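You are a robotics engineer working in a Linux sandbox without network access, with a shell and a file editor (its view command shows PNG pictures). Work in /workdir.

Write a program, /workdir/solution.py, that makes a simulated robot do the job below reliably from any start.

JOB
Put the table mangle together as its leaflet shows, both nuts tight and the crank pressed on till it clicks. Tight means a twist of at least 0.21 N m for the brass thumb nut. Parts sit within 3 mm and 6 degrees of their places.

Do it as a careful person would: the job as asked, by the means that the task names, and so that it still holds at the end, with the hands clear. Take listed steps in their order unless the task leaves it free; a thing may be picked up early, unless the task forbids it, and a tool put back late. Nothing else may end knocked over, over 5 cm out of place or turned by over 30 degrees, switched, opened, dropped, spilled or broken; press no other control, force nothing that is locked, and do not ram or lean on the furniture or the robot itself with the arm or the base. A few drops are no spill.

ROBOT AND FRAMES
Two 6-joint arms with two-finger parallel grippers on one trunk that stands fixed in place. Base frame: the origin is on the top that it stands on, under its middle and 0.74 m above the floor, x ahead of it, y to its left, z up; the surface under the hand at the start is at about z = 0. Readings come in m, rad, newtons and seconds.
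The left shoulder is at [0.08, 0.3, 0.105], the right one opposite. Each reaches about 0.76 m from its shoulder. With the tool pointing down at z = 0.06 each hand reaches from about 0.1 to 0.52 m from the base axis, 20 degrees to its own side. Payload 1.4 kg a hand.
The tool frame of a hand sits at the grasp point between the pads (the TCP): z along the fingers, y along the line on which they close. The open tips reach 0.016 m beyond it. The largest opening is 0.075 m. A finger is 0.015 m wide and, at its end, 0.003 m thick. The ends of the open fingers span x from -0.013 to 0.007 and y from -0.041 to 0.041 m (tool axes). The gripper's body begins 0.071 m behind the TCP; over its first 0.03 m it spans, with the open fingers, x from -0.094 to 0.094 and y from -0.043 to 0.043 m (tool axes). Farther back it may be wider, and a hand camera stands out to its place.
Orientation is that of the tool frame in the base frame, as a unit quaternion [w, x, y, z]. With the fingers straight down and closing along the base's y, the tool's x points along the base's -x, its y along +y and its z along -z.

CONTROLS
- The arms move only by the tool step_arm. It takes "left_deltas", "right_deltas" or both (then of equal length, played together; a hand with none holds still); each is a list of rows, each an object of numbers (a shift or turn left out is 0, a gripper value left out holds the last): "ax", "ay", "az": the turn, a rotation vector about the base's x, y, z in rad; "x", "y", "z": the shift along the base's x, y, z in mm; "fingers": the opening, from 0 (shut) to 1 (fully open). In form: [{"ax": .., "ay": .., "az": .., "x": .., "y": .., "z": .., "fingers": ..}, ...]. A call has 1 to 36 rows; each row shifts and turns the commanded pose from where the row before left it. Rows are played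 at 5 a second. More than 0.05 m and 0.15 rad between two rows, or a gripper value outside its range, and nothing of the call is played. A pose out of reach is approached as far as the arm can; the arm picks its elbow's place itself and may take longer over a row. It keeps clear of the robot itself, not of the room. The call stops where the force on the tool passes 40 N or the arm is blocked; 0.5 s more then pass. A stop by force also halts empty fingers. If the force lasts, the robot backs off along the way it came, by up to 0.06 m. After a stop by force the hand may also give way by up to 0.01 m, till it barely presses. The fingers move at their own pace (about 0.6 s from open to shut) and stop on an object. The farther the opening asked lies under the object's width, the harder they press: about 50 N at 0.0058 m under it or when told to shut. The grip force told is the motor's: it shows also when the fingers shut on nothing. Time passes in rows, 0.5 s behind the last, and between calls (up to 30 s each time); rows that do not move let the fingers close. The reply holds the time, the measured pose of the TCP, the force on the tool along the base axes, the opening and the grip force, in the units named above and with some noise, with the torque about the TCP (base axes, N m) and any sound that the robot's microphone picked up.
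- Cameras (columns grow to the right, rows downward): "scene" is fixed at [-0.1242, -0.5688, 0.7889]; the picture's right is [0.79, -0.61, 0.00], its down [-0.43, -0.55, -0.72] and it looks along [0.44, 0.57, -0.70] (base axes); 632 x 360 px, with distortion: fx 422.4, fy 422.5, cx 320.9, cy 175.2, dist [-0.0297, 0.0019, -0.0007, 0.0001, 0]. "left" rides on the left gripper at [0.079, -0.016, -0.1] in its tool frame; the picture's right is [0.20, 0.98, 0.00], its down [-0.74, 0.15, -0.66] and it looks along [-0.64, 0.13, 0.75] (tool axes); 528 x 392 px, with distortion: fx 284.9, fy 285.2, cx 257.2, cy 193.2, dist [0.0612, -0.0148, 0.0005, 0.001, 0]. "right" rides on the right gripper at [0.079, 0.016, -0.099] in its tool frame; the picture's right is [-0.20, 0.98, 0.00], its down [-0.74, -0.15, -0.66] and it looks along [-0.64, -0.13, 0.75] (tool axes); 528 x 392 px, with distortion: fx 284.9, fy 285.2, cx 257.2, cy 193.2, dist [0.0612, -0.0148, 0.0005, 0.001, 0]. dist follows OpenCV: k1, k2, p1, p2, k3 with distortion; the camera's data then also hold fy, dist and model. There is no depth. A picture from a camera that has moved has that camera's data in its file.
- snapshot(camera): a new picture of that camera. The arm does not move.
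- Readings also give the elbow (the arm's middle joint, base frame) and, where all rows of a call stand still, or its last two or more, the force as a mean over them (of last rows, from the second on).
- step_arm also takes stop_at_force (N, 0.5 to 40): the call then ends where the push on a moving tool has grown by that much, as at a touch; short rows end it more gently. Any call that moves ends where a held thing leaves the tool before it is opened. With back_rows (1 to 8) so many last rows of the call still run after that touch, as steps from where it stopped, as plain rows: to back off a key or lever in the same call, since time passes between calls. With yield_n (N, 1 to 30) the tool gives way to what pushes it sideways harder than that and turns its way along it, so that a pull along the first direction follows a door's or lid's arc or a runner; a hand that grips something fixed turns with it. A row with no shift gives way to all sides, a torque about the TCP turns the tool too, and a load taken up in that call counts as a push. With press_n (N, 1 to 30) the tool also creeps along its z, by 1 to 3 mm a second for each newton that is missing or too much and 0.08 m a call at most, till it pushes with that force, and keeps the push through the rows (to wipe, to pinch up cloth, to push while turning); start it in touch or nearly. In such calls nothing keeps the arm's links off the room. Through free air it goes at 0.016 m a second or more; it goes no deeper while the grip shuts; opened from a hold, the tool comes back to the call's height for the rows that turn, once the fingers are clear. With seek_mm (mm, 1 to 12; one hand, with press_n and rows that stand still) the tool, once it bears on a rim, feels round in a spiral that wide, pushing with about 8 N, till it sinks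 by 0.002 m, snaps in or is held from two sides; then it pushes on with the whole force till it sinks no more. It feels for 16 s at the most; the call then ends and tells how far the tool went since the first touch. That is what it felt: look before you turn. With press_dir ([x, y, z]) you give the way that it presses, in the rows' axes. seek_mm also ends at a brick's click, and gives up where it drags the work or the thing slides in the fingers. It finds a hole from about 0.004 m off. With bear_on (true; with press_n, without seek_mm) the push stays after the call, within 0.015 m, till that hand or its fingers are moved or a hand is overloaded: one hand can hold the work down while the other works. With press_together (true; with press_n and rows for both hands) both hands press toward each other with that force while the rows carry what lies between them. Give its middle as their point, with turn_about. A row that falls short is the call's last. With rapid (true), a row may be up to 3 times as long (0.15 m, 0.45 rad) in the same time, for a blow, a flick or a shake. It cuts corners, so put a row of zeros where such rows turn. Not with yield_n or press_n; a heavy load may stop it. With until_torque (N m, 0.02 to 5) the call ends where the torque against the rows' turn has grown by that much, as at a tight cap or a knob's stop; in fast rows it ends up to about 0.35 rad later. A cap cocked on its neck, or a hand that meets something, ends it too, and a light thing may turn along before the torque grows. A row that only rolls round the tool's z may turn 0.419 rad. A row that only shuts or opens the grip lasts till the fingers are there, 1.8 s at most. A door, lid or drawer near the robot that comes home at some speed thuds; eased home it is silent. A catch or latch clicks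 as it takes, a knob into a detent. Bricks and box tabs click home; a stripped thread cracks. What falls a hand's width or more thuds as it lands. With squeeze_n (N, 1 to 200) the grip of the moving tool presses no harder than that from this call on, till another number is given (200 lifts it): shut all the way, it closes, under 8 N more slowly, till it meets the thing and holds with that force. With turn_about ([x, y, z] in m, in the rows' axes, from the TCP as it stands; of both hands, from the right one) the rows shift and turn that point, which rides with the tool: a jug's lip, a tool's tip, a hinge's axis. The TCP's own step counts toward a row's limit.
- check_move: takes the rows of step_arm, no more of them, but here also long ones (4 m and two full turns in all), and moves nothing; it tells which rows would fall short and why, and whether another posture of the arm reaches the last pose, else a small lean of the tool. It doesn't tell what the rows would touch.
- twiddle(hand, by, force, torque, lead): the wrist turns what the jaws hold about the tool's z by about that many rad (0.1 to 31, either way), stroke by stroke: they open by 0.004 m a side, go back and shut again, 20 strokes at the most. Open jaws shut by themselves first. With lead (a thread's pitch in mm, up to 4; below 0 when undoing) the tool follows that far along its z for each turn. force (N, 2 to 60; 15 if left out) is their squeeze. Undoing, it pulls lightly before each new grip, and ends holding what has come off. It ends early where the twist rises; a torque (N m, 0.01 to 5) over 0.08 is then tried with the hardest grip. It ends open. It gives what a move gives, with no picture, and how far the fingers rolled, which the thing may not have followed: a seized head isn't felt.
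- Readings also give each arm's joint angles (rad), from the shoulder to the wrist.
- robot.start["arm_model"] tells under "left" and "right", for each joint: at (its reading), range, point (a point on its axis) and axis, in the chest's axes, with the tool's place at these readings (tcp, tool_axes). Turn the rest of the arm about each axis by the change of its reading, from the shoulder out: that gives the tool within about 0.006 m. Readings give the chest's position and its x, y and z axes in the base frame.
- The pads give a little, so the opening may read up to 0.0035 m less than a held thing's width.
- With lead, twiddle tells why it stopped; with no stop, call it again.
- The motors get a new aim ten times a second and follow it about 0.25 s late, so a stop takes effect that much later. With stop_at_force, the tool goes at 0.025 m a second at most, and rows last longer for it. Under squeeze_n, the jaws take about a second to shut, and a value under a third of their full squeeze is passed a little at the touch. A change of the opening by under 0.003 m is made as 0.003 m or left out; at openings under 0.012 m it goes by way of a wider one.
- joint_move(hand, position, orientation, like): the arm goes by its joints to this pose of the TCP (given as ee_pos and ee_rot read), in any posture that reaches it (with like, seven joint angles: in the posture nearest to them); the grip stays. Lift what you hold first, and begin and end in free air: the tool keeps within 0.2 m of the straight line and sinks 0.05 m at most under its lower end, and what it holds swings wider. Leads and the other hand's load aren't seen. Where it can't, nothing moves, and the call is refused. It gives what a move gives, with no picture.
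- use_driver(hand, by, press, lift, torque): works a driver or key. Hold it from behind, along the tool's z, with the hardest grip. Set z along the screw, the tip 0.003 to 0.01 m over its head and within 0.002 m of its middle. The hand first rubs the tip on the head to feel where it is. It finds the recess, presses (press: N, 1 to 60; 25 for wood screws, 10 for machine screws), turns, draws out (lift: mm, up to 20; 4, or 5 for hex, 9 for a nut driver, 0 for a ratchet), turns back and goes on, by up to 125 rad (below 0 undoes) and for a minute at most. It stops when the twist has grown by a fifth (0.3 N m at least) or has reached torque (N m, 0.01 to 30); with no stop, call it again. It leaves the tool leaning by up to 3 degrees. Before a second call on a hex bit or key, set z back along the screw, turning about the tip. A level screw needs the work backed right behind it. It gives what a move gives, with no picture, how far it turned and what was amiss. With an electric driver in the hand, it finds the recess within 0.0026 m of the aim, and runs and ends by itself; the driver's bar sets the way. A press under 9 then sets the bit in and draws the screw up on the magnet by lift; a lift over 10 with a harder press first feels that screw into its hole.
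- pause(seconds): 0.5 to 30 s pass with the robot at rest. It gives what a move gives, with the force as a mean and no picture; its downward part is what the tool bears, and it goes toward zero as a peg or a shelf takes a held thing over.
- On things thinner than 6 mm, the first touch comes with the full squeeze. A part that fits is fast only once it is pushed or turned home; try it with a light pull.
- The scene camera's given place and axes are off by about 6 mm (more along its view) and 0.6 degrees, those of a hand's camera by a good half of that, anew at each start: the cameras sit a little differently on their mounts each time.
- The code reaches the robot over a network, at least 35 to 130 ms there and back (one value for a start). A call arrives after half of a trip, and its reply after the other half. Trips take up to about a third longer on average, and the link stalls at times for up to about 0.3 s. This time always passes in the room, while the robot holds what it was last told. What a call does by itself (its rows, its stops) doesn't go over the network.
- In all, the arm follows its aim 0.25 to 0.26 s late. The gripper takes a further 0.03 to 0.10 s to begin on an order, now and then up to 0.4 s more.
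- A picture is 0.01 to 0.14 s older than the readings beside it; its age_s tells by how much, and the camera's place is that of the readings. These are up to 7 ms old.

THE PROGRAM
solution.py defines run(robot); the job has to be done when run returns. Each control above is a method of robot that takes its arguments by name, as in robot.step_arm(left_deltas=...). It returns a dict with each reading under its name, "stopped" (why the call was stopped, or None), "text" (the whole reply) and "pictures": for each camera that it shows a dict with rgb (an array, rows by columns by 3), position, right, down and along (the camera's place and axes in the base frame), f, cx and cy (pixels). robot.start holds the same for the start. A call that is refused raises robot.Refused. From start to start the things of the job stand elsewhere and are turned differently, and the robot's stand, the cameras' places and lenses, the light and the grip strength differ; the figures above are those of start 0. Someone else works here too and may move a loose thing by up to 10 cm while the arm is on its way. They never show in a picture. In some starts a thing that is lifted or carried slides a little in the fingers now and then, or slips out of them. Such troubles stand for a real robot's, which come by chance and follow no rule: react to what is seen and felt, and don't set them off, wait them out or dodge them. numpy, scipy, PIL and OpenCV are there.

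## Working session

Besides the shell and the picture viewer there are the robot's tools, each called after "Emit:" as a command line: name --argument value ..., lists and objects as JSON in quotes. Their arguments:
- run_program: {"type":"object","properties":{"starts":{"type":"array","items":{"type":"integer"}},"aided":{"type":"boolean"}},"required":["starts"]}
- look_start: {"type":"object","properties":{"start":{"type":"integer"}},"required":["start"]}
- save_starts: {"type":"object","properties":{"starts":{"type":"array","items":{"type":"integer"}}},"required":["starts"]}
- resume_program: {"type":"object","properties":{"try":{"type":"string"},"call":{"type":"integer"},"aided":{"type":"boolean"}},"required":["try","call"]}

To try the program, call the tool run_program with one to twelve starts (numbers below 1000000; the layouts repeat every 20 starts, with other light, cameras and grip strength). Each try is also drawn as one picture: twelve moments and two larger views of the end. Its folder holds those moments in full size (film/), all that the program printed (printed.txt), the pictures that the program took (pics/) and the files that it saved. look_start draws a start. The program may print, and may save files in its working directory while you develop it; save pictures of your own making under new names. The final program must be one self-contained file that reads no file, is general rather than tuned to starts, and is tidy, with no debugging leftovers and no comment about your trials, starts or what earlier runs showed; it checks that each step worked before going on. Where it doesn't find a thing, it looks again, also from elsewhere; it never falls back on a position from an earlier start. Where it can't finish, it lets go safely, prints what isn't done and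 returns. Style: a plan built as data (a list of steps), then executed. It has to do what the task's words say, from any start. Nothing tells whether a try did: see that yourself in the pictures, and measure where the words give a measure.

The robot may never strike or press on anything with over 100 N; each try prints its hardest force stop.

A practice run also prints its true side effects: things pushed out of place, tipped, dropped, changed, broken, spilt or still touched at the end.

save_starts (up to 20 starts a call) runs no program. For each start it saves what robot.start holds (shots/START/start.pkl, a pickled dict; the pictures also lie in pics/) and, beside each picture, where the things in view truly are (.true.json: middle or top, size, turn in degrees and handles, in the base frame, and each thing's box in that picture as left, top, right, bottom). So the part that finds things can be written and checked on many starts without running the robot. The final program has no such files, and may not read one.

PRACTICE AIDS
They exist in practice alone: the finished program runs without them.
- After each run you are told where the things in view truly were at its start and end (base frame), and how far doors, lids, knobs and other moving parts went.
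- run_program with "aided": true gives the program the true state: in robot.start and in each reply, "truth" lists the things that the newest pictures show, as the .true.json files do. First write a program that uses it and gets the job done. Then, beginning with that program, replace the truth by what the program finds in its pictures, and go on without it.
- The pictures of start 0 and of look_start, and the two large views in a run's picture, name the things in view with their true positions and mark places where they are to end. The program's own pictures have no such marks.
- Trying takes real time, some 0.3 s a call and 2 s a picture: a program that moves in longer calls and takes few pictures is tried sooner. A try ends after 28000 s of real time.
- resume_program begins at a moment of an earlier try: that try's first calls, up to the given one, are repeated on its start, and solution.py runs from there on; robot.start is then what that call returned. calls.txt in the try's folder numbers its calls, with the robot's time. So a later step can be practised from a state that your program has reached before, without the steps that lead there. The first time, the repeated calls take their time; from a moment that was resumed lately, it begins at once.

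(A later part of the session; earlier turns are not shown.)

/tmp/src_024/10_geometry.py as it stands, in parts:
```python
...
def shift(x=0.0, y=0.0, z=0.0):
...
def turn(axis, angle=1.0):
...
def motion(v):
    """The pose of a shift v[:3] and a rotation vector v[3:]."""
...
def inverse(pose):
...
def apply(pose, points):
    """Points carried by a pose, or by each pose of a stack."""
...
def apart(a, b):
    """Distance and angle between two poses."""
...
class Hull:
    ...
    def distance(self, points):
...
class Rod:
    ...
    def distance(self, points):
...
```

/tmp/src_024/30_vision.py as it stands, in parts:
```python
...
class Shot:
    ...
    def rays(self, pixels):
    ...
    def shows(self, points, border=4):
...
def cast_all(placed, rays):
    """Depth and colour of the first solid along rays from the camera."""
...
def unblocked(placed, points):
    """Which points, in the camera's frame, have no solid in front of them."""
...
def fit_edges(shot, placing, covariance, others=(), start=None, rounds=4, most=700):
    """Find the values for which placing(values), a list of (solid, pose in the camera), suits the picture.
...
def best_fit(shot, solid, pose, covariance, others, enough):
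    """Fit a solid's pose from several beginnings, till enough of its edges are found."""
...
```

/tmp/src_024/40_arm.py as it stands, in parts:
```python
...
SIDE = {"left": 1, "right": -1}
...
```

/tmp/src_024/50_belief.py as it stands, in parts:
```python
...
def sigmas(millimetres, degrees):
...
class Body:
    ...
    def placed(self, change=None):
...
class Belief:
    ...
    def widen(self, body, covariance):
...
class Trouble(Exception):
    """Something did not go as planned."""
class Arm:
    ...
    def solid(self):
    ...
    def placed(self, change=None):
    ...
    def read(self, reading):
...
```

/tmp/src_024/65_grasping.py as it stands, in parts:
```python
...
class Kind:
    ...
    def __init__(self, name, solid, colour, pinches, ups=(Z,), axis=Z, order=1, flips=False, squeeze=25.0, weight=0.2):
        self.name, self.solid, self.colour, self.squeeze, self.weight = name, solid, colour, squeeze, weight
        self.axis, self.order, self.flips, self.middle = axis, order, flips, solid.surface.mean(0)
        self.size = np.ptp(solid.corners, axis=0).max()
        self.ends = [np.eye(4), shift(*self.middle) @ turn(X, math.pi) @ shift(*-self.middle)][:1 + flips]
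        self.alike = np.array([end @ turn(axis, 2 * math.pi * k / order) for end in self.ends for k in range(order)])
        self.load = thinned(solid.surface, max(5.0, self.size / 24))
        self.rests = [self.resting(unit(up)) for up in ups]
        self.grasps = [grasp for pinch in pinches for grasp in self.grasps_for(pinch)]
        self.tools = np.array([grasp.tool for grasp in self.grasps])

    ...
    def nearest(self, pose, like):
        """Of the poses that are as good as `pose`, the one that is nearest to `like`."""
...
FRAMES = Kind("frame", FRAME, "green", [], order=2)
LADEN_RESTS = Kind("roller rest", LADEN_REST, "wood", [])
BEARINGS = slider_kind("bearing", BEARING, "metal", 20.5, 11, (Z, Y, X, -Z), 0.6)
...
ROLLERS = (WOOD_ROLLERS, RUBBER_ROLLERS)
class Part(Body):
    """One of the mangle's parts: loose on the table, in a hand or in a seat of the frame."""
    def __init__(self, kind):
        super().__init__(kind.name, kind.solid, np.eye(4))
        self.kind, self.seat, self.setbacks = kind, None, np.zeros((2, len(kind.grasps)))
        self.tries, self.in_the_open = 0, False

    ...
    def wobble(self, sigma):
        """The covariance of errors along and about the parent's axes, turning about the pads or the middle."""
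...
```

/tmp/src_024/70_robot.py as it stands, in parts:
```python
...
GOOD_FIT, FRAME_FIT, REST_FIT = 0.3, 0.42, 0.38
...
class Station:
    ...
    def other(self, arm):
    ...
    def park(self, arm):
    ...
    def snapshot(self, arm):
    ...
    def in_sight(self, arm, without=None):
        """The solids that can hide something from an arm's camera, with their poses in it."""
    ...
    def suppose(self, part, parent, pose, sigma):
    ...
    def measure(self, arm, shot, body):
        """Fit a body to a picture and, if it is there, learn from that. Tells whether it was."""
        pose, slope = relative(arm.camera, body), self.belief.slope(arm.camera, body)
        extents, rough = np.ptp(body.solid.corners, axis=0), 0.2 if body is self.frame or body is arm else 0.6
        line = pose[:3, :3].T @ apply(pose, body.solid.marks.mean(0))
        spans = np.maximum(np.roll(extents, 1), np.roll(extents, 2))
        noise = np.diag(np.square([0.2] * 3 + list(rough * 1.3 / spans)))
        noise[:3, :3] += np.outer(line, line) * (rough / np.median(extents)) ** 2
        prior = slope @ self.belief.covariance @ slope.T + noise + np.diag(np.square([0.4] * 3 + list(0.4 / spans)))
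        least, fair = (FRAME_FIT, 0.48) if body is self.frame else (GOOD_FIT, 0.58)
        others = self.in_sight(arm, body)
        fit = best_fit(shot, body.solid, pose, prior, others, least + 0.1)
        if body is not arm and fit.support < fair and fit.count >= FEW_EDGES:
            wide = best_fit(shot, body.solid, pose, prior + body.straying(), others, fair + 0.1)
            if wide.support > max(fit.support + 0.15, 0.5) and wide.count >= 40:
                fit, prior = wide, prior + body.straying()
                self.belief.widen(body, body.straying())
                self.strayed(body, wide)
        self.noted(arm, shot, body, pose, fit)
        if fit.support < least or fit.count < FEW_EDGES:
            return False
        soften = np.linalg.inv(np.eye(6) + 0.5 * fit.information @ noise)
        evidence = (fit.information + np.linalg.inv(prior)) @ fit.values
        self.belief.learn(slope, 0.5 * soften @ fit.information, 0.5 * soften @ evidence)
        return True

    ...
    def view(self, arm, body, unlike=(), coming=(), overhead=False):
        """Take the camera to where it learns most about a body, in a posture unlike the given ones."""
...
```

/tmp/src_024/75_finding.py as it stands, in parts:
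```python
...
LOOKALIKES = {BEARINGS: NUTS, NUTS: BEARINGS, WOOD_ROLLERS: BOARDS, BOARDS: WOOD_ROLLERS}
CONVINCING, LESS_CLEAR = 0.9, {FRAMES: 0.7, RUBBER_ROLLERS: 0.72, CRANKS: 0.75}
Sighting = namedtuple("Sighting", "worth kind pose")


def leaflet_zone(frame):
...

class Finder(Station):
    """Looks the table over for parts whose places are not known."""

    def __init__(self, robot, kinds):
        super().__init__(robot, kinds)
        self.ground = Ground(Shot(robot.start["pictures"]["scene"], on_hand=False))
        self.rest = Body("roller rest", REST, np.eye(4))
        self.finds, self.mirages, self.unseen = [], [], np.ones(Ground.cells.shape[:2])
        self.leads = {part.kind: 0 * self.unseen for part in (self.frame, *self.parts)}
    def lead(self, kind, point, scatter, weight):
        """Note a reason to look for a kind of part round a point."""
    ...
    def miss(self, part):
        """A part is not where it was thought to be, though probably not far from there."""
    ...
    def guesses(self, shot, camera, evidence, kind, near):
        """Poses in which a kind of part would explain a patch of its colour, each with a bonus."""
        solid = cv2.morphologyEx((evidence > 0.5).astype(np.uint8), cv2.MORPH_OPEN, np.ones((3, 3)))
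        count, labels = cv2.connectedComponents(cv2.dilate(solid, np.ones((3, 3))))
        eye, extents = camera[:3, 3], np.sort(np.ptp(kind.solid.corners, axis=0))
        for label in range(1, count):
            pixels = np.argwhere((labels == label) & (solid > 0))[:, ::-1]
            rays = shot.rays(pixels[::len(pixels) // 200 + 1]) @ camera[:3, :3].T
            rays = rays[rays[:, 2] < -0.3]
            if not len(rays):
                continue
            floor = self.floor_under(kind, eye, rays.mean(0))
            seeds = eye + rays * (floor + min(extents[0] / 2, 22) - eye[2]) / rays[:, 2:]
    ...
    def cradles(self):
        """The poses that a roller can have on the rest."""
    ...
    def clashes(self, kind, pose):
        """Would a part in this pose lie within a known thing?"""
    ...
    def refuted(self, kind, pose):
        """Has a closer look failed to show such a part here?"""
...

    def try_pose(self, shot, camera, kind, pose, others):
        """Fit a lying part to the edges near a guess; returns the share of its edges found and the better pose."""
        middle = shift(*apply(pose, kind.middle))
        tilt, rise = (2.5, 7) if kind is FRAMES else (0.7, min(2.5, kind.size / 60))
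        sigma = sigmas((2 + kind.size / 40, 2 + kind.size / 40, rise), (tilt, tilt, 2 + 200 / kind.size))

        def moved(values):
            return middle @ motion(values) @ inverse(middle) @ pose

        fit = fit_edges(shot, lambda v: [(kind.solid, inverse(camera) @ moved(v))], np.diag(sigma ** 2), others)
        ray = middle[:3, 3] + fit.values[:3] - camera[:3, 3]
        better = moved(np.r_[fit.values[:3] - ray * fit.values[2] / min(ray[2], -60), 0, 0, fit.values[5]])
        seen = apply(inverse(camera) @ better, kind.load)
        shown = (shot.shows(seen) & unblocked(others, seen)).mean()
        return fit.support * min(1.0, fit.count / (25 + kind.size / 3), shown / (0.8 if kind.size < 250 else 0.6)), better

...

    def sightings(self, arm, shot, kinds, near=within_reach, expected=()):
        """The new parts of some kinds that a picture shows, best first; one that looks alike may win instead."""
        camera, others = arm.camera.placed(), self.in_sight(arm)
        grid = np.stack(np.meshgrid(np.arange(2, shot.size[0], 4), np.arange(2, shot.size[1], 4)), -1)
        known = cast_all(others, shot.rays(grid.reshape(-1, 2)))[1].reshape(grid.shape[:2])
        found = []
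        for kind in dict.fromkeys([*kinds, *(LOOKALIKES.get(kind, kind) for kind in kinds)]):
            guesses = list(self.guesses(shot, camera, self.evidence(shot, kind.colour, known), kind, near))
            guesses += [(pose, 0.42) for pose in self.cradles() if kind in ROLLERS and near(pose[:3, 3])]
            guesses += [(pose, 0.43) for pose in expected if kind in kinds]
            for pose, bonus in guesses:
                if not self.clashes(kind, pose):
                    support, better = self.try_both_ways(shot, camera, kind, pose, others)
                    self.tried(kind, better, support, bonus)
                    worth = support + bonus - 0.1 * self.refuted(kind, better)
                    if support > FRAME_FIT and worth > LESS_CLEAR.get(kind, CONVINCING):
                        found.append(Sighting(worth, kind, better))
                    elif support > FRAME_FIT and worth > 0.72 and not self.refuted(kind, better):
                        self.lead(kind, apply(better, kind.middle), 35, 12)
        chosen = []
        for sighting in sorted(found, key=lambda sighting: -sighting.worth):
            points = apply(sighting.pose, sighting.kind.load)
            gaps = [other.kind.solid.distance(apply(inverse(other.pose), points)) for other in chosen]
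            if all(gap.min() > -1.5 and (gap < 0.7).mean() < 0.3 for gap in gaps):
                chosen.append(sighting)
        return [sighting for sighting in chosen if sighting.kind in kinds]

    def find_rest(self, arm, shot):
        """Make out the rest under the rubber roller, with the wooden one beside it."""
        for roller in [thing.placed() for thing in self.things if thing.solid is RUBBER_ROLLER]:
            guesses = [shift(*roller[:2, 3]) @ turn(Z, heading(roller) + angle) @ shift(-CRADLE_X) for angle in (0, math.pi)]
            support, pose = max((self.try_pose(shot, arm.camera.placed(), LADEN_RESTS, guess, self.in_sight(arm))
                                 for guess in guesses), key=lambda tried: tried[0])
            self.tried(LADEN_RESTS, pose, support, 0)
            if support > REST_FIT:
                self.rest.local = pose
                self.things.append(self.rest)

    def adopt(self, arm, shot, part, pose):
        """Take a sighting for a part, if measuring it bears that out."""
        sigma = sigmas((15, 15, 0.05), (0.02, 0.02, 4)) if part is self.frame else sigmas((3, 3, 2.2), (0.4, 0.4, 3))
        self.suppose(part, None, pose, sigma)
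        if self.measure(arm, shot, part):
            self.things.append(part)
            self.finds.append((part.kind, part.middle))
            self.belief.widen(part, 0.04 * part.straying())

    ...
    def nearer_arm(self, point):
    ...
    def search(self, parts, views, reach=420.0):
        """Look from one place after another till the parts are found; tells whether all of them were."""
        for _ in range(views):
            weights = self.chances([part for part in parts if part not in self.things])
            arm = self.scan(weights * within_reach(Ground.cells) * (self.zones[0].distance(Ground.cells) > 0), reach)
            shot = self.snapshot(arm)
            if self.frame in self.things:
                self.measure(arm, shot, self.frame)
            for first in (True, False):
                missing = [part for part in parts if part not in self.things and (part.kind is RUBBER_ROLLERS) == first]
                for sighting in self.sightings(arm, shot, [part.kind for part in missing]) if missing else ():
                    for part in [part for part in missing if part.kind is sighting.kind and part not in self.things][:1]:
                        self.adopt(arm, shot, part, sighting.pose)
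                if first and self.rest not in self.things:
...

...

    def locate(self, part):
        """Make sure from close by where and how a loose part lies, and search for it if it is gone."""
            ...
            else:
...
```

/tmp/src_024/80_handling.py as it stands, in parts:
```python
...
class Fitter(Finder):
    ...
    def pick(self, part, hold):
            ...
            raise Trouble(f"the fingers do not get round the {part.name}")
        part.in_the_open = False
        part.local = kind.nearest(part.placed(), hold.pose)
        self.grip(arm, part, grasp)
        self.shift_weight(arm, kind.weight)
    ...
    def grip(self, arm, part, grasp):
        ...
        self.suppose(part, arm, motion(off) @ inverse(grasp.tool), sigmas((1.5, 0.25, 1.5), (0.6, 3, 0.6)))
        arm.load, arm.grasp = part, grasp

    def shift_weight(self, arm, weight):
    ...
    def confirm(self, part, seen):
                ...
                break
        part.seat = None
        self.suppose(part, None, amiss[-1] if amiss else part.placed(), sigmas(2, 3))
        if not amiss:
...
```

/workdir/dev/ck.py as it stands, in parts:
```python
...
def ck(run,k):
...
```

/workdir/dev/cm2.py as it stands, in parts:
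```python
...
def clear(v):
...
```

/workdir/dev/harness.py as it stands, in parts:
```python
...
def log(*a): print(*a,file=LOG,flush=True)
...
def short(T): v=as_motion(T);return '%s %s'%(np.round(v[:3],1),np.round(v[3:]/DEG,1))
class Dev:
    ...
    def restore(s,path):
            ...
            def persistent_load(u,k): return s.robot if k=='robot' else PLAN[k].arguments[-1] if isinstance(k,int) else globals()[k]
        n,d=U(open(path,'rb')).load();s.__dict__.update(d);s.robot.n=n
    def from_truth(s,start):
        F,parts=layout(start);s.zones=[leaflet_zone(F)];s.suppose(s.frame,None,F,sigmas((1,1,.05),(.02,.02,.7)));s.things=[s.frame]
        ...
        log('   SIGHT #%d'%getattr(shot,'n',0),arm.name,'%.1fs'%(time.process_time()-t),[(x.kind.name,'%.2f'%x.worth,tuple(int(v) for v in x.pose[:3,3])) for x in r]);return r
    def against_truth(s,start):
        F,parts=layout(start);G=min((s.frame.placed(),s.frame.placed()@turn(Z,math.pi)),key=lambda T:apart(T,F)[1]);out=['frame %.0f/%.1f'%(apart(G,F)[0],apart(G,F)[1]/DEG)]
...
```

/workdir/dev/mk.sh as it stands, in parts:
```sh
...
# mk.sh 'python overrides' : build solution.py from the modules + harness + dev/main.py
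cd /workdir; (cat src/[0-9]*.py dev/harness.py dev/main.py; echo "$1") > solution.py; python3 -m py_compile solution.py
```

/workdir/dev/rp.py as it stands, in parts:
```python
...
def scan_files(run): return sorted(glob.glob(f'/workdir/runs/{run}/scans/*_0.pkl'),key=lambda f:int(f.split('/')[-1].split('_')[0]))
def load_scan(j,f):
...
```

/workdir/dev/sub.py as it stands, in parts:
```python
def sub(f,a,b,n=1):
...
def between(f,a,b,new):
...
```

View /workdir/v/a.png

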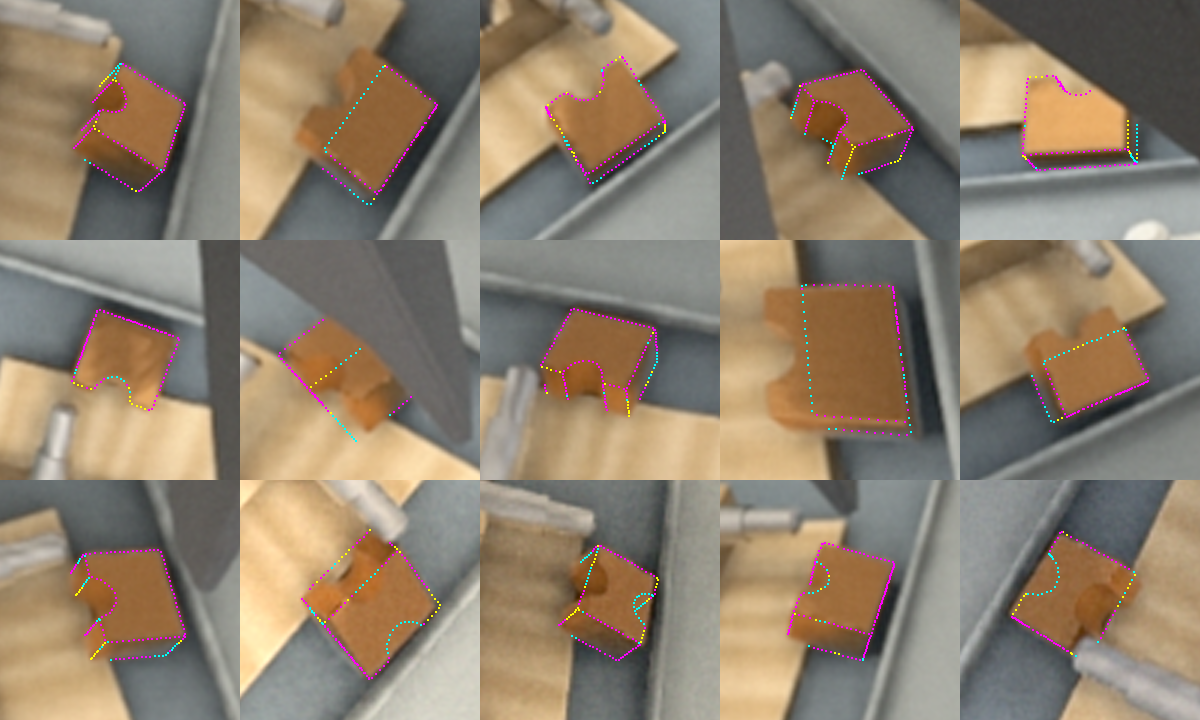

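```bash
cd /workdir; export OMP_NUM_THREADS=1; cat > /tmp/e.py <<'E'
exec(open('/workdir/dev/sub.py').read())
F='src/75_finding.py'
sub(F,'''Sighting = namedtuple("Sighting", "worth kind pose")
''','''Sighting = namedtuple("Sighting", "worth kind pose")
Picture = namedtuple("Picture", "shot camera others")
''')
sub(F,'''class Finder(Station):''','''def slant(kind):
    """The covariance, round a level pose, of a part that may lean on something."""
    return Part(kind).wobble(np.r_[3, 3, 3, 1.2 / np.sqrt(kind.solid.spans)])


def credit(picture, kind, pose, fit):
    """The share of a part's edges that a fit has found, lessened where little of the part shows."""
    seen = apply(inverse(picture.camera) @ pose, kind.load)
    shown = (picture.shot.shows(seen) & unblocked(picture.others, seen)).mean()
    return fit.support * min(1.0, fit.count / (25 + kind.size / 3), shown / (0.8 if kind.size < 250 else 0.6))


def try_level(picture, kind, pose):
    """Fit a lying part to the edges near a guess; returns the share of its edges found and the better pose."""
    (shot, camera, others), middle = picture, shift(*apply(pose, kind.middle))
    tilt, rise = (2.5, 7) if kind is FRAMES else (0.7, min(2.5, kind.size / 60))
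    sigma = sigmas((2 + kind.size / 40, 2 + kind.size / 40, rise), (tilt, tilt, 2 + 200 / kind.size))

    def moved(values):
        return middle @ motion(values) @ inverse(middle) @ pose

    fit = fit_edges(shot, lambda v: [(kind.solid, inverse(camera) @ moved(v))], np.diag(sigma ** 2), others)
    ray = middle[:3, 3] + fit.values[:3] - camera[:3, 3]
    better = moved(np.r_[fit.values[:3] - ray * fit.values[2] / min(ray[2], -60), 0, 0, fit.values[5]])
    return credit(picture, kind, better, fit), better


def try_leaning(picture, kind, pose):
    """The same for a part that may lean on something."""
    fit = best_fit(picture.shot, kind.solid, inverse(picture.camera) @ pose, slant(kind), picture.others, 0.65)
    better = pose @ motion(fit.values)
    return credit(picture, kind, better, fit), better


def try_both_ways(attempt, picture, kind, pose):
    """The same for a part that may also lie the other way round; in doubt it faces as it is to be fitted."""
    support, better = attempt(picture, kind, pose)
    if attempt is try_level:
        pose = better
    middle = shift(*apply(pose, (kind.solid.pieces[0].corners.mean(0) if kind in ROLLERS else kind.middle)))
    twin = middle @ turn(Z, math.pi) @ inverse(middle) @ pose
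    if apart(kind.nearest(twin, pose), pose)[1] < 0.3:
        return support, better
    return max([attempt(picture, kind, each) for each in (better, twin)], key=lambda tried: tried[0] + 0.02 * tried[1][0, 0])


def try_all_round(pictures, kind, pose):
    """The same for several pictures, which correct the pose one after the other."""
    noise = Part(kind).wobble(sigmas(1.2, 0.6))
    doubt, credits = 0.2 * slant(kind) + 3 * noise, []
    for picture in pictures * 2:
        seen = inverse(picture.camera) @ pose
        fit = fit_edges(picture.shot, lambda v: [(kind.solid, seen @ motion(v))], doubt + noise, picture.others)
        pose, doubt = pose @ motion(fit.values), np.linalg.inv(np.linalg.inv(doubt + noise) + 0.1 * fit.information)
        credits.append(credit(picture, kind, pose, fit))
    return np.mean(credits[len(pictures):]), pose


class Finder(Station):''')
between(F,'    def try_pose(self','    def find_rest(','''    def picture(self, arm, shot, without=None):
        return Picture(shot, arm.camera.placed(), self.in_sight(arm, without))

    def candidates(self, picture, kind, near, expected=(), upset=False):
        """The poses that a picture allows for a kind of part, rated."""
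        shot, camera, others = picture
        grid = np.stack(np.meshgrid(np.arange(2, shot.size[0], 4), np.arange(2, shot.size[1], 4)), -1)
        known = cast_all(others, shot.rays(grid.reshape(-1, 2)))[1].reshape(grid.shape[:2])
        guesses = list(self.guesses(shot, camera, self.evidence(shot, kind.colour, known), kind, near))
        guesses += [(pose, 0.42) for pose in self.cradles() if kind in ROLLERS and near(pose[:3, 3])]
        for pose, bonus in guesses + [(pose, 0.43) for pose in expected]:
            for attempt in (try_level, try_leaning)[:1 + (upset and bonus > 0.15)] if not self.clashes(kind, pose) else ():
                support, better = try_both_ways(attempt, picture, kind, pose)
                self.tried(kind, better, support, bonus)
                if support > FRAME_FIT:
                    yield Sighting(support + bonus + 0.08 * upset - 0.15 * self.refuted(kind, better), kind, better)

    def sightings(self, picture, parts, near=within_reach, expected=()):
        """The poses in which a picture shows some parts, best first; a part that looks alike may win instead."""
        kinds, found = [part.kind for part in parts], []
        for kind in dict.fromkeys([*kinds, *(LOOKALIKES.get(kind, kind) for kind in kinds)]):
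            upset = any(part.upset for part in parts if part.kind is kind)
            for sighting in self.candidates(picture, kind, near, expected if kind in kinds else (), upset):
                if sighting.worth > LESS_CLEAR.get(kind, CONVINCING):
                    found.append(sighting)
                elif sighting.worth > 0.72 and not self.refuted(kind, sighting.pose):
                    self.lead(kind, apply(sighting.pose, kind.middle), 35, 12)
        chosen = []
        for sighting in sorted(found, key=lambda sighting: -sighting.worth):
            points = apply(sighting.pose, sighting.kind.load)
            gaps = [other.kind.solid.distance(apply(inverse(other.pose), points)) for other in chosen]
            if all(gap.min() > -1.5 and (gap < 0.7).mean() < 0.3 for gap in gaps):
                chosen.append(sighting)
        return [sighting for sighting in chosen if sighting.kind in kinds]

    def agreed_poses(self, pictures, part, near):
        """The pose of an upset part that several pictures agree on best, if there is one."""
        kind, tried = part.kind, []
        for picture in pictures:
            found = sorted(self.candidates(picture, kind, near, [part.placed()], True), key=lambda sighting: -sighting.worth)
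            tried += [try_all_round(pictures, kind, sighting.pose) for sighting in found[:5]]
        for support, pose in tried: self.tried(kind, pose, support, -1)
        return [pose for support, pose in sorted(tried, key=lambda each: -each[0])[:1] if support > FRAME_FIT]

''')
sub(F,'''            support, pose = max((self.try_pose(shot, arm.camera.placed(), LADEN_RESTS, guess, self.in_sight(arm))
                                 for guess in guesses), key=lambda tried: tried[0])''','''            support, pose = max((try_level(self.picture(arm, shot), LADEN_RESTS, guess) for guess in guesses),
                                key=lambda tried: tried[0])''')
sub(F,'self.sightings(arm, shot, [part.kind for part in missing]) if missing else ()','self.sightings(self.picture(arm, shot), missing) if missing else ()')
sub(F,'''        part.in_the_open = False

    def evidence''','''        part.in_the_open, part.upset = False, True

    def evidence''')
sub(F,'''        self.suppose(part, None, pose, sigma)
        if self.measure(arm, shot, part):''','''        self.suppose(part, None, pose, sigma)
        self.belief.widen(part, 0.02 * part.upset * slant(part.kind))
        if self.measure(arm, shot, part):''')
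between(F,'    def locate(self','','''    def close_look(self, part, taken):
        """A picture of a part from above, in a posture unlike those taken before; also the arm that took it."""
        nearer = self.nearer_arm(part.middle)
        for arm in (nearer, self.other(nearer)):
            self.park(self.other(arm))
            if self.view(arm, part, taken[arm.name], overhead=True):
                break
        taken[arm.name].append(arm.joints)
        shot = self.snapshot(arm)
        self.measure(arm, shot, self.frame)
        return self.picture(arm, shot, part), arm

    def locate(self, part):
        """Make sure from close by where and how a loose part lies, and search for it if it is gone."""
        taken = {hand: [] for hand in SIDE}

        def near(points):
            return np.linalg.norm(points - middle, axis=-1) < (30 + part.kind.size / 2 if part.upset else 150)

        for _ in range(5):
            if part not in self.things and not self.search([part], 14):
                part.upset = True
                break
            middle = part.middle
            pictures, arms = zip(*[self.close_look(part, taken) for _ in range(3 if part.upset else 1)])
            self.things.remove(part)
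            if part.upset:
                poses = self.agreed_poses(pictures, part, near)
            else:
                poses = [sighting.pose for sighting in self.sightings(pictures[0], [part], near, [part.placed()])]
            if poses:
                self.adopt(arms[-1], pictures[-1].shot, part, poses[0])
            if part not in self.things:
                self.mirages.append((part.kind, middle))
                self.miss(part)
            elif np.linalg.norm(part.middle - middle) < 20:
                return
            else:
                part.in_the_open = False
        self.mirages.clear()
        raise Trouble(f"the {part.name} is not to be found")
''')
sub('src/65_grasping.py','self.tries, self.in_the_open = 0, False','self.tries, self.in_the_open, self.upset = 0, False, False')
sub('src/80_handling.py','''        arm.load, arm.grasp = part, grasp
''','''        arm.load, arm.grasp, part.upset = part, grasp, False
''')
sub('src/80_handling.py','''        part.seat = None
        self.suppose(part, None, amiss''','''        part.seat, part.upset = None, True
        self.suppose(part, None, amiss''')
sub('src/70_robot.py','''        spans = np.maximum(np.roll(extents, 1), np.roll(extents, 2))
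''','''        spans = body.solid.spans
''')
between('dev/harness.py','    def sightings(s','    def against_truth','''    def picture(s,arm,shot,*a):
        if hasattr(shot,'n') and not os.path.exists('scans/%d_0.pkl'%shot.n):
            os.makedirs('scans',exist_ok=True)
            pickle.dump(dict(pic=shot.pic,hand=arm.name,camera=arm.camera.placed(),link={h:a.link for h,a in s.arms.items()},arms={h:(a.error,a.parent.local,a.camera.local,a.gap) for h,a in s.arms.items()},things=[(t.name,t.placed()) for t in s.things if t not in a]),open('scans/%d_0.pkl'%shot.n,'wb'))
        return super().picture(arm,shot,*a)
    def sightings(s,pic,*a):
        t=time.process_time();r=super().sightings(pic,*a)
        log('   SIGHT #%d'%getattr(pic.shot,'n',0),'%.1fs'%(time.process_time()-t),[(x.kind.name,'%.2f'%x.worth,tuple(int(v) for v in x.pose[:3,3])) for x in r]);return r
    def agreed_poses(s,pics,part,*a):
        t=time.process_time();r=super().agreed_poses(pics,part,*a)
        log('   AGREED',[getattr(p.shot,'n',0) for p in pics],part.name,'%.1fs'%(time.process_time()-t),[short(x) for x in r]);return r
''')
E
python3 /tmp/e.py; grep -n "class Solid" -A32 src/10_geometry.py
```

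```text
229:class Solid:
230-    """A rigid thing: its pieces, and points on the edges that can show in a picture."""
231-
232-    def __init__(self, pieces, spacing):
233-        self.pieces, self.spacing = pieces, spacing
234-        self.colours = np.array([piece.colour for piece in pieces] + [""])
235-        self.blended = np.array([piece.blended for piece in pieces])
236-        self.corners = np.vstack([piece.corners for piece in pieces])
237-        self.middles = np.array([piece.corners.mean(0) for piece in pieces])
238-        self.radii = np.array([np.linalg.norm(piece.corners - middle, axis=1).max()
239-                               for piece, middle in zip(pieces, self.middles)])
240-        found = [self._open_creases(index) for index in range(len(pieces))]
241-        self.points, self.tangents, self.owners = (np.concatenate(part) for part in zip(*found))
242-
243-    def _open_creases(self, index):
244-        """A piece's edges without those that are buried or lie in a flat face."""
245-        piece = self.pieces[index]
246-        points, tangents = piece.creases(self.spacing)
247-        if piece.blended:
248-            keep = np.zeros(len(points), bool)
249-        elif piece.colour == "hole":
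250-            keep = (points - piece.a) @ piece.axis > piece.length / 2
251-        else:
252-            u = unit(np.cross(tangents, (0.31, 0.57, 0.76)))
253-            v = np.cross(tangents, u)
254-            ring = np.stack([points + 0.3 * (math.cos(a) * u + math.sin(a) * v)
255-                             for a in np.linspace(0.1, 0.1 + 2 * math.pi, 24, endpoint=False)], 1)
256-            filled = (self.distance(ring) < 0.02).mean(1)
257-            keep = (filled < 0.8) & (np.abs(filled - 0.5) > 0.14)
258-        return points[keep], tangents[keep], np.full(keep.sum(), index)
259-
260-    @cached_property
261-    def surface(self):
```

```bash
cd /workdir; export OMP_NUM_THREADS=1; cat > /tmp/e.py <<'E'
exec(open('/workdir/dev/sub.py').read())
F='src/75_finding.py'
between(F,'    support, better = attempt(picture, kind, pose)','def try_all_round','''    support, better = attempt(picture, kind, pose)
    pivot = shift(*(kind.solid.pieces[0].corners.mean(0) if kind in ROLLERS else kind.middle))
    twin = better @ pivot @ turn(pose[2, :3], math.pi) @ inverse(pivot)
    if apart(kind.nearest(twin, better), better)[1] < 0.3:
        return support, better
    return max([attempt(picture, kind, each) for each in (better, twin)], key=lambda tried: tried[0] + 0.02 * tried[1][0, 0])


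''')
sub('src/10_geometry.py','''        self.middles = np.array([piece.corners.mean(0) for piece in pieces])
''','''        self.extents = np.ptp(self.corners, axis=0)
        self.spans = np.maximum(np.roll(self.extents, 1), np.roll(self.extents, 2))
        self.middles = np.array([piece.corners.mean(0) for piece in pieces])
''')
sub('src/70_robot.py','''        extents, rough = np.ptp(body.solid.corners, axis=0), 0.2 if body is self.frame or body is arm else 0.6
''','''        extents, spans, rough = body.solid.extents, body.solid.spans, 0.2 if body is self.frame or body is arm else 0.6
''')
sub('src/70_robot.py','''        spans = body.solid.spans
''','')
sub(F,'np.sort(np.ptp(kind.solid.corners, axis=0))','np.sort(kind.solid.extents)')
sub('src/65_grasping.py','np.ptp(solid.corners, axis=0).max()','solid.extents.max()')
sub('dev/harness.py','''s.__dict__.update(d);s.robot.n=n''','''s.__dict__.update(d);s.robot.n=n
        for p in [s.frame,*s.parts]: p.__dict__.setdefault('upset',False)''')
E
python3 /tmp/e.py; cat > /tmp/t2.py <<'E'
exec(open('/workdir/dev/rp.py').read())
run='024_start11';j=ck(run,5);kind=BEARINGS;P=np.array([283,-121,11.]);pics=[]
for f in scan_files(run):
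    arm,sh,n=load_scan(j,f)
    if n<150: continue
    cam=arm.camera.placed();s=apply(inverse(cam),P);others=j.in_sight(arm)
    if not sh.shows(s,25) or not unblocked(others,s[None])[0] or np.linalg.norm(s)>300: continue
    pics.append((n,Picture(sh,cam,others)))
    if len(pics)>=15: break
part=[p for p in j.parts if p.kind is kind and p not in j.things][0];part.upset=True;part.parent=None;part.local=shift(283,-121,2)
for n,p in pics[:8]:
    t=time.time();print(n,[('%.2f'%x.worth,np.round(x.pose[:3,2],2).tolist()) for x in j.sightings(p,[part])],'%.1fs'%(time.time()-t))
for a in range(0,15,3):
    t=time.time();j.tried=lambda k,p,s,b:b<0 and print('     %.2f'%s,np.round(apply(p,kind.middle)),np.round(p[:3,2],2))
    r=j.agreed_poses([p for _,p in pics[a:a+3]],part,lambda p:np.linalg.norm(p-P,axis=-1)<40)
    print([n for n,_ in pics[a:a+3]],[(np.round(apply(p,kind.middle)),np.round(p[:3,2],2)) for p in r],'%.1fs'%(time.time()-t))
E
python3 /tmp/t2.py
```

```text
155 [('1.04', [0.09, 0.93, 0.36])] 6.0s
163 [('0.99', [0.92, -0.19, 0.34])] 5.2s
165 [] 5.4s
192 [('1.00', [0.1, 0.93, 0.35])] 2.8s
214 [('0.92', [0.08, 0.91, 0.41])] 2.9s
242 [('1.14', [-0.99, 0.07, 0.1])] 4.7s
288 [] 2.4s
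367 [('1.01', [0.07, 0.94, 0.34])] 2.8s
     0.51 [ 284. -120.   10.] [0.09 0.93 0.35]
     0.40 [ 282. -126.   20.] [-0.09 -0.95 -0.31]
     0.32 [ 283. -120.   13.] [ 0.99 -0.1   0.02]
     0.37 [ 286. -128.   10.] [ 0.96 -0.15  0.25]
     0.52 [ 284. -120.   10.] [0.09 0.93 0.35]
     0.34 [ 282. -128.   14.] [-0.29 -0.27  0.92]
     0.38 [ 284. -123.    9.] [-0.08 -0.95 -0.3 ]
     0.33 [ 284. -123.   13.] [-0.24  0.32 -0.92]
     0.29 [ 284. -124.   21.] [ 0.93 -0.18  0.31]
     0.47 [ 285. -121.   11.] [0.11 0.95 0.3 ]
     0.31 [ 291. -119.    9.] [ 0.04 -0.84 -0.54]
[155, 163, 165] [(array([ 284., -120.,   10.]), array([0.09, 0.93, 0.35]))] 9.4s
     0.61 [ 283. -120.   11.] [0.09 0.92 0.39]
     0.61 [ 283. -120.   11.] [0.09 0.92 0.39]
     0.42 [ 285. -120.   13.] [ 1.   -0.09  0.03]
     0.26 [ 283. -126.   12.] [ 0.27 -0.49  0.83]
     0.61 [ 283. -120.   11.] [0.09 0.92 0.39]
     0.38 [ 280. -125.   13.] [-0.99  0.04  0.09]
     0.61 [ 283. -120.   11.] [0.09 0.92 0.39]
     0.51 [ 282. -122.    5.] [ 0.04  0.47 -0.88]
     0.35 [ 282. -122.   16.] [0.03 0.3  0.95]
     0.34 [ 284. -122.   17.] [0.13 0.96 0.26]
[192, 214, 242] [(array([ 283., -120.,   11.]), array([0.09, 0.92, 0.39]))] 8.9s
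     0.35 [ 287. -118.    6.] [ 0.29 -0.09 -0.95]
     0.29 [ 284. -113.   14.] [ 0.95 -0.26  0.15]
     0.43 [ 283. -119.   10.] [0.08 0.93 0.37]
     0.31 [ 285. -121.    7.] [-0.88  0.19 -0.44]
     0.21 [ 276. -121.   17.] [-0.1  -0.94  0.33]
     0.31 [ 286. -123.   13.] [ 0.93 -0.23  0.28]
     0.43 [ 283. -119.   10.] [0.08 0.93 0.37]
[288, 367, 421] [(array([ 283., -119.,   10.]), array([0.08, 0.93, 0.37]))] 8.6s
     0.49 [ 288. -125.   10.] [ 0.91 -0.25  0.35]
     0.44 [ 285. -122.    9.] [ 0.98 -0.11  0.15]
     0.45 [ 285. -124.    8.] [-0.05 -0.91 -0.42]
     0.52 [ 285. -122.    9.] [0.08 0.91 0.4 ]
     0.32 [ 285. -122.    7.] [ 0.99 -0.04  0.15]
     0.40 [ 285. -125.   19.] [ 0.94 -0.07  0.33]
     0.52 [ 285. -122.    9.] [0.08 0.91 0.41]
     0.31 [ 283. -129.   16.] [-0.93  0.21 -0.32]
     0.37 [ 290. -121.   19.] [ 0.24 -0.35 -0.91]
     0.30 [ 279. -119.   10.] [-0.16  0.02  0.99]
     0.35 [ 290. -121.   18.] [-0.22 -0.98 -0.01]
[423, 425, 429] [(array([ 285., -122.,    9.]), array([0.08, 0.91, 0.4 ]))] 9.0s
     0.64 [ 283. -122.   11.] [0.09 0.92 0.38]
     0.40 [ 285. -123.    9.] [ 1.   -0.09 -0.02]
     0.31 [ 281. -122.   15.] [ 0.95 -0.05  0.3 ]
     0.57 [ 283. -123.   10.] [-0.09 -0.92 -0.39]
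     0.35 [ 286. -125.    8.] [ 0.92 -0.19  0.34]
     0.37 [ 279. -120.   16.] [0.07 0.92 0.39]
     0.40 [ 284. -121.   14.] [ 1.   -0.07  0.06]
     0.64 [ 283. -122.   11.] [0.09 0.92 0.39]
     0.51 [ 282. -124.    5.] [-0.02  0.39 -0.92]
     0.64 [ 283. -122.   11.] [0.09 0.92 0.39]
     0.34 [ 282. -124.   24.] [-0.98  0.02  0.19]
     0.26 [ 282. -129.    7.] [0.06 0.13 0.99]
[437, 442, 449] [(array([ 283., -122.,   11.]), array([0.09, 0.92, 0.38]))] 11.4s
```

```bash
cd /workdir; sed -n 2066,2376p runs/024_start0/log.txt | grep -v "match\|tried\|frame sup" | cut -c1-190 | grep -v "play #" | tail -105
```

```text
STEP 19 fit the crank #1055 t1777
   SIGHT #1058 right 0.4s [('crank', '1.13', (438, -277, 12))]
    #1058 r crank sup 0.66 n 247 fit [0.  0.9 0.9] [-0.  -0.3 -0. ] d 205
  PLAN 1.9 RR [(201, -68, 16)] w22 pick 0/0.20 seat 25/0.44
    #1061 r crank sup 0.57 n 220 fit [0.5 0.  0.5] [ 0.1 -0.6 -0.5] d 149
    #1063 r crank sup 0.58 n 196 fit [ 0.3 -0.3 -0.1] [-0.3 -0.7 -0.3] d 133
    #1065 r crank sup 0.54 n 183 fit [ 0.5  0.3 -0.6] [-0.5 -0.3 -0.2] d 114
    #1070 r crank sup 0.69 n 122 fit [-0.5 -0.2  1. ] [-0.2 -0.2 -0.1] d 114
  PLAN 1.5 RR [(201, -68, 16)] w22 pick held seat 25/0.44
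    #1072 r crank sup 0.61 n 150 fit [-0.5  0.  -3.3] [0.8 2.5 0. ] d 113
    #1080 r crank sup 0.61 n 197 fit [ 1.  -1.1 -1.2] [-0.2 -0.4 -0.2] d 153
  PLAN 0.9 R [] w22 pick 20/0.49 seat 25/0.44
    #1083 r crank sup 0.54 n 182 fit [ 0.5 -0.2 -0.1] [ 0.2  0.3 -0.2] d 184
    #1085 r crank sup 0.54 n 183 fit [ 0.5 -0.1 -0.3] [ 0.2  0.4 -0.2] d 170
    #1087 r crank sup 0.57 n 181 fit [ 0.3 -0.2 -0.2] [ 0.1  0.4 -0.2] d 152
TROUBLE #1090 fit the crank: the fingers did not close on the crank as they should 
 Traceback (most recent call last):
  File "solution.py", line 2285, in bring
    self.pick(part, pick)
    ~~~~~~~~~^^^^^^^^^^^^
  File "solution.py", line 2034, in pick
    self.grip(arm, part, grasp)
    ~~~~~~~~~^^^^^^^^^^^^^^^^^^
  File "solution.py", line 2045, in grip
    raise Trouble(f"the fingers did not close on the {part.name} as they should")
<run_path>.Trouble: the fingers did not close on the crank as they should

   SIGHT #1095 right 0.4s []
   SIGHT #1097 right 0.3s []
   SIGHT #1099 right 0.0s []
   SIGHT #1101 right 0.0s []
   SIGHT #1103 right 0.3s []
   SIGHT #1105 right 0.3s [('crank', '0.77', (201, -69, 16))]
    #1105 r crank sup 0.54 n 220 fit [-0.1  0.8 -1. ] [-0.4  0.6  0.1] d 362
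   SIGHT #1107 right 0.5s []
   SIGHT #1109 right 0.3s []
   SIGHT #1111 right 0.3s []
   SIGHT #1115 left 0.3s []
   SIGHT #1119 right 0.0s []
   SIGHT #1122 left 0.1s []
   SIGHT #1125 right 0.0s []
   SIGHT #1128 left 0.2s []
   SIGHT #1133 right 0.0s []
   SIGHT #1135 right 0.0s []
   SIGHT #1138 left 0.3s [('crank', '0.92', (200, -69, 16))]
    #1138 l crank sup 0.59 n 240 fit [-0.1 -1.7 -2.2] [ 0.1 -0.2  0.1] d 251
   SIGHT #1143 right 0.4s []
   SIGHT #1147 left 0.3s []
   SIGHT #1150 right 0.0s []
   SIGHT #1154 left 0.3s [('crank', '0.91', (201, -70, 16))]
    #1154 l crank sup 0.65 n 219 fit [ 0.2  0.1 -0.8] [0.7 0.1 0. ] d 316
   SIGHT #1158 right 0.4s [('crank', '0.76', (201, -67, 16))]
    #1158 r crank sup 0.44 n 246 fit [ 0.1  0.  -1.3] [-1.7 -0.2 -0. ] d 210
  PLAN 1.8 LR [(244, 31, 16)] w22 pick 0/0.30 seat 33/0.43
    #1163 l crank sup 0.51 n 217 fit [-2.3 -1.5  0.2] [-0.  -0.4  0.5] d 162
    #1165 l crank sup 0.45 n 211 fit [ 0.  -0.3 -0.1] [-0.1 -0.1 -0.2] d 148
    #1167 l crank sup 0.39 n 204 fit [-0.3 -0.3  0.6] [-0.1 -0.2 -0.3] d 130
    #1172 l crank sup 0.58 n 147 fit [ 1.2  1.  -1.6] [ 0.1 -2.1 -0.4] d 128
  PLAN 1.3 LR [(244, 31, 16)] w22 pick held seat 33/0.43
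    #1174 l crank sup 0.46 n 147 fit [0.2 0.  0. ] [0.3 0.2 0.5] d 129
    #1183 l crank sup 0.50 n 209 fit [-1.4 -0.6  0.3] [0.  0.  0.4] d 165
  PLAN 0.9 R [] w22 pick 30/0.70 seat 33/0.43
    #1188 r crank sup 0.46 n 206 fit [-0.   1.2 -0.5] [-0.1  0.3  0.4] d 201
    #1190 r crank sup 0.54 n 186 fit [ 0.5  1.3 -0.1] [-0.1  0.3  0.1] d 194
    #1192 r crank sup 0.50 n 173 fit [0.2 0.5 0.2] [0.2 0.  0.2] d 188
    #1199 r crank sup 0.49 n 171 fit [-0.4  0.3  0. ] [-0.3  0.7  0.7] d 187
  PLAN 0.5 R [] w22 pick held seat 34/0.45
    #1202 r crank sup 0.61 n 170 fit [-0.   0.3  0.2] [0.1 0.3 0.3] d 187
    #1204 r crank sup 0.60 n 170 fit [ 0.2 -0.1  0.1] [ 0.  0. -0.] d 187
    #1210 r crank sup 0.60 n 169 fit [ 0.1  0.2 -0.1] [0.  0.  0.1] d 187
    #1211 l crank sup 0.60 n 207 fit [ 3.9 -0.7 -0.8] [-1.  -0.8 -0.8] d 191
    #1213 r crank sup 0.58 n 170 fit [-0.1  1.2 -0.4] [0.1 0.3 0.2] d 185
    #1214 l crank sup 0.59 n 216 fit [ 2.6  1.  -1.5] [-0.7 -0.4 -0.2] d 193
  #1216 t2155 above right off [-0.  -1.3 -0.2] [-0.   0.  -0.1] F [ 3.   0.7 -0.7] gap 20.9 W 0.85
  #1217 t2157 work right off [-0.4 -3.1 -1.3] [-0.4  0.  -0.3] F [ 1.3 -1.5 -1.2] gap 20.9 W 0.85
  #1218 t2161 work right off [ 0.2 -1.2  0.6] [ 0.3 -0.1 -0.1] F [7.3 0.3 0.5] gap 20.9 W 0.85
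  #1219 t2162 work right off [ 0.3 -1.2  0.5] [-0.1 -0.2  0. ] F [-1.3 -1.3 -0.8] gap 20.9 W 0.85
    #1220 r crank sup 0.60 n 170 fit [0.1 0.6 0.3] [ 0.4  0.3 -0.1] d 186
    #1221 l crank sup 0.57 n 222 fit [ 2.6  0.7 -0.6] [-0.8  0.2 -0.6] d 200
  REL in crank [   0.1 -149.2  102.1] [ -0.1 -15.1  -0.1]
  #1223 t2171 down right off [24.6 -4.1  9.1] [-0.  -5.2 -0.8] F [ 8.3 -1.5 -0.8] gap 21.6 W 0.85
    #1226 r crank sup 0.16 n 118 fit [-0.4 -0.3  1.4] [-0.3  2.4  0.7] d 202
    #1227 l crank sup 0.22 n 205 fit [ 0.4 -3.8  5.4] [0.5 5.5 3.9] d 221
  REL seat False crank [  -0. -146.  102.] [-0. 90.  0.]
   #1229 t2185 SAYS ["left hand out of reach, approached as far as the arm can: row 4 (row 4: the arm can't take that pose from this posture; short by 0.008 m and 0.035 rad)"]
TROUBLE #1229 fit the crank: a pose is out of the arm's reach 
 Traceback (most recent call last):
  File "solution.py", line 1517, in straight
    self.play(arm, arm.solve(np.array([blend(start, tool, (k + 1) / count) for k in range(count)])), **options)
    ~~~~~~~~~^^^^^^^^^^^^^^^^^^^^^^^^^^^^^^^^^^^^^^^^^^^^^^^^^^^^^^^^^^^^^^^^^^^^^^^^^^^^^^^^^^^^^^^^^^^^^^^^^^
  File "solution.py", line 2611, in play
    super().play(arm,path,*a,**k);q=np.atleast_2d(path)[-1];T=link_poses(arm.parent.local,q)[-1]
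    ~~~~~~~~~~~~^^^^^^^^^^^^^^^^^
  File "solution.py", line 1488, in play
    raise Trouble("a pose is out of the arm's reach")
<run_path>.Trouble: a pose is out of the arm's reach

  REL seat False crank [  -0. -146.  102.] [-0. 90.  0.]
TROUBLE #1229 fit the crank: cannot reshape array of size 0 into shape (0,74,newaxis) 
```

```bash
cd /workdir; export OMP_NUM_THREADS=1; grep -n "play #122[2-9]" runs/024_start0/log.txt | cut -c1-230; grep -h "down right\|REL seat.*crank\|REL in crank\|REL pressed" runs/024_start{2,4,5,6,8}/log.txt | cut -c1-150; python3 dev/sf.py 024_start0 3 0.8 400 1220- 1221- 1226- 1227-  2>&1 | tail -3; cat dev/sf.py | head -5
```

```text
2353:      play #1223 r 28 off [24.6 -4.1  9.1] dq [-0.75  0.45 -1.15 -4.29  0.85 -0.22] push [ 1 -1  1 -1  1  1] c [ 0.19 -0.06 -0.17  0.2   0.28 -0.04] w [0.11 0.3  0.23 0.24 0.25 0.17] F [ 8.3 -1.5 -0.8] W 0.85
2355:      play #1225 r 6 off [ 7.   1.8 -6.4] dq [ 0.47  1.42 -0.19 -1.78  0.74  0.14] push [-1 -1 -1  1 -1 -1] c [ 0.17 -0.27 -0.12  0.41  0.16  0.01] w [0.11 0.31 0.23 0.26 0.25 0.16] F [ 3.4  1.9 -4.1] W 0.00
2362:      play #1229 l 44 off [ -5.2 -43.6  70.6] dq [-178.86   12.35   -0.96  148.49   -4.43  165.08] push [ 1  1  1  1 -1  1] c [-0.04 -0.3   0.3  -0.3  -0.19  0.29] w [0.2  0.3  0.25 0.23 0.5  0.25] F [-0.1 -1.   1.6] W 0.00
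  REL in crank [  -0.7 -147.4  101.6] [ 0.4  0.3 -0.1]
  #1141 t1920 down right off [4.2 1.7 2.7] [ 0.7 -0.7 -0.6] F [ 2.7 -1.7 -0.5] gap 21.8 W 0.95
  REL seat True crank [  -0.3 -145.8  102.1] [ 1.6 87.2 -0.6]
  REL pressed crank [   1.1 -143.   101.4] [-0.4 89.  -1. ]
  REL in crank [   0.2 -150.2  102.5] [-0.2 -0.4  0.1]
  #1205 t2051 down right off [10.4 -4.4  0.5] [-1.  -2.2 -0.3] F [ 3.1  0.1 -0.9] gap 21.9 W 0.70
  REL seat True crank [  -1.  -153.   102.6] [ 1.8 86.2 -0.1]
  REL pressed crank [   1.4 -147.8  105. ] [ 5.  86.4  2.6]
  REL in crank [  -0.  -147.5  101.9] [  0.4 -14.6  -0.1]
  #1133 t1852 down right off [14.3 -5.7 -2.3] [-0.9 -1.7 -2.3] F [ 4.7 -0.1 -2. ] gap 21.2 W 0.75
  REL seat True crank [  -1.4 -149.2  102.7] [ 3.6 82.8  3.6]
  REL pressed crank [  -0.3 -144.9  102.9] [ 2.2 83.9  1. ]
  REL in crank [   0.1 -148.   102.2] [-0.1 -0.4 -0. ]
  #1131 t1920 down right off [ 7.5 -1.1  1.2] [-0.3 -1.3 -0.5] F [ 4.4  0.5 -1. ] gap 21.6 W 0.79
  REL seat True crank [   0.3 -148.9  102. ] [ 1.9 85.1 -2. ]
  REL pressed crank [   0.5 -143.7  102.8] [ 1.2 85.1 -1.3]
  REL in crank [   0.6 -148.4  101.9] [-0.2  0.1  0.1]
  #1391 t2261 down right off [19.2 -1.7  2.8] [ 0.1 -3.8 -1.2] F [ 5.1 -0.2 -1.4] gap 21.9 W 0.89
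  REL seat True crank [  -8.6 -153.3  106.2] [ 2.9 79.3  5.8]
  REL pressed crank [  -1.8 -145.8  102.7] [ 2.5 82.4  4.7]
# sf.py run cols scale half n_name ... : show fits, cropped round the body
exec(open('/workdir/dev/lib.py').read())
def sol(k): return globals()[k] if isinstance(k,str) else fingers_solid(round(k,1))
def load(run,key):
    d=pickle.load(open(f'{run}/fits/{key}.pkl','rb'));shot=Shot(pickle.load(open(f'{run}/fits/{key.split("_")[0]}.pic','rb')))
```

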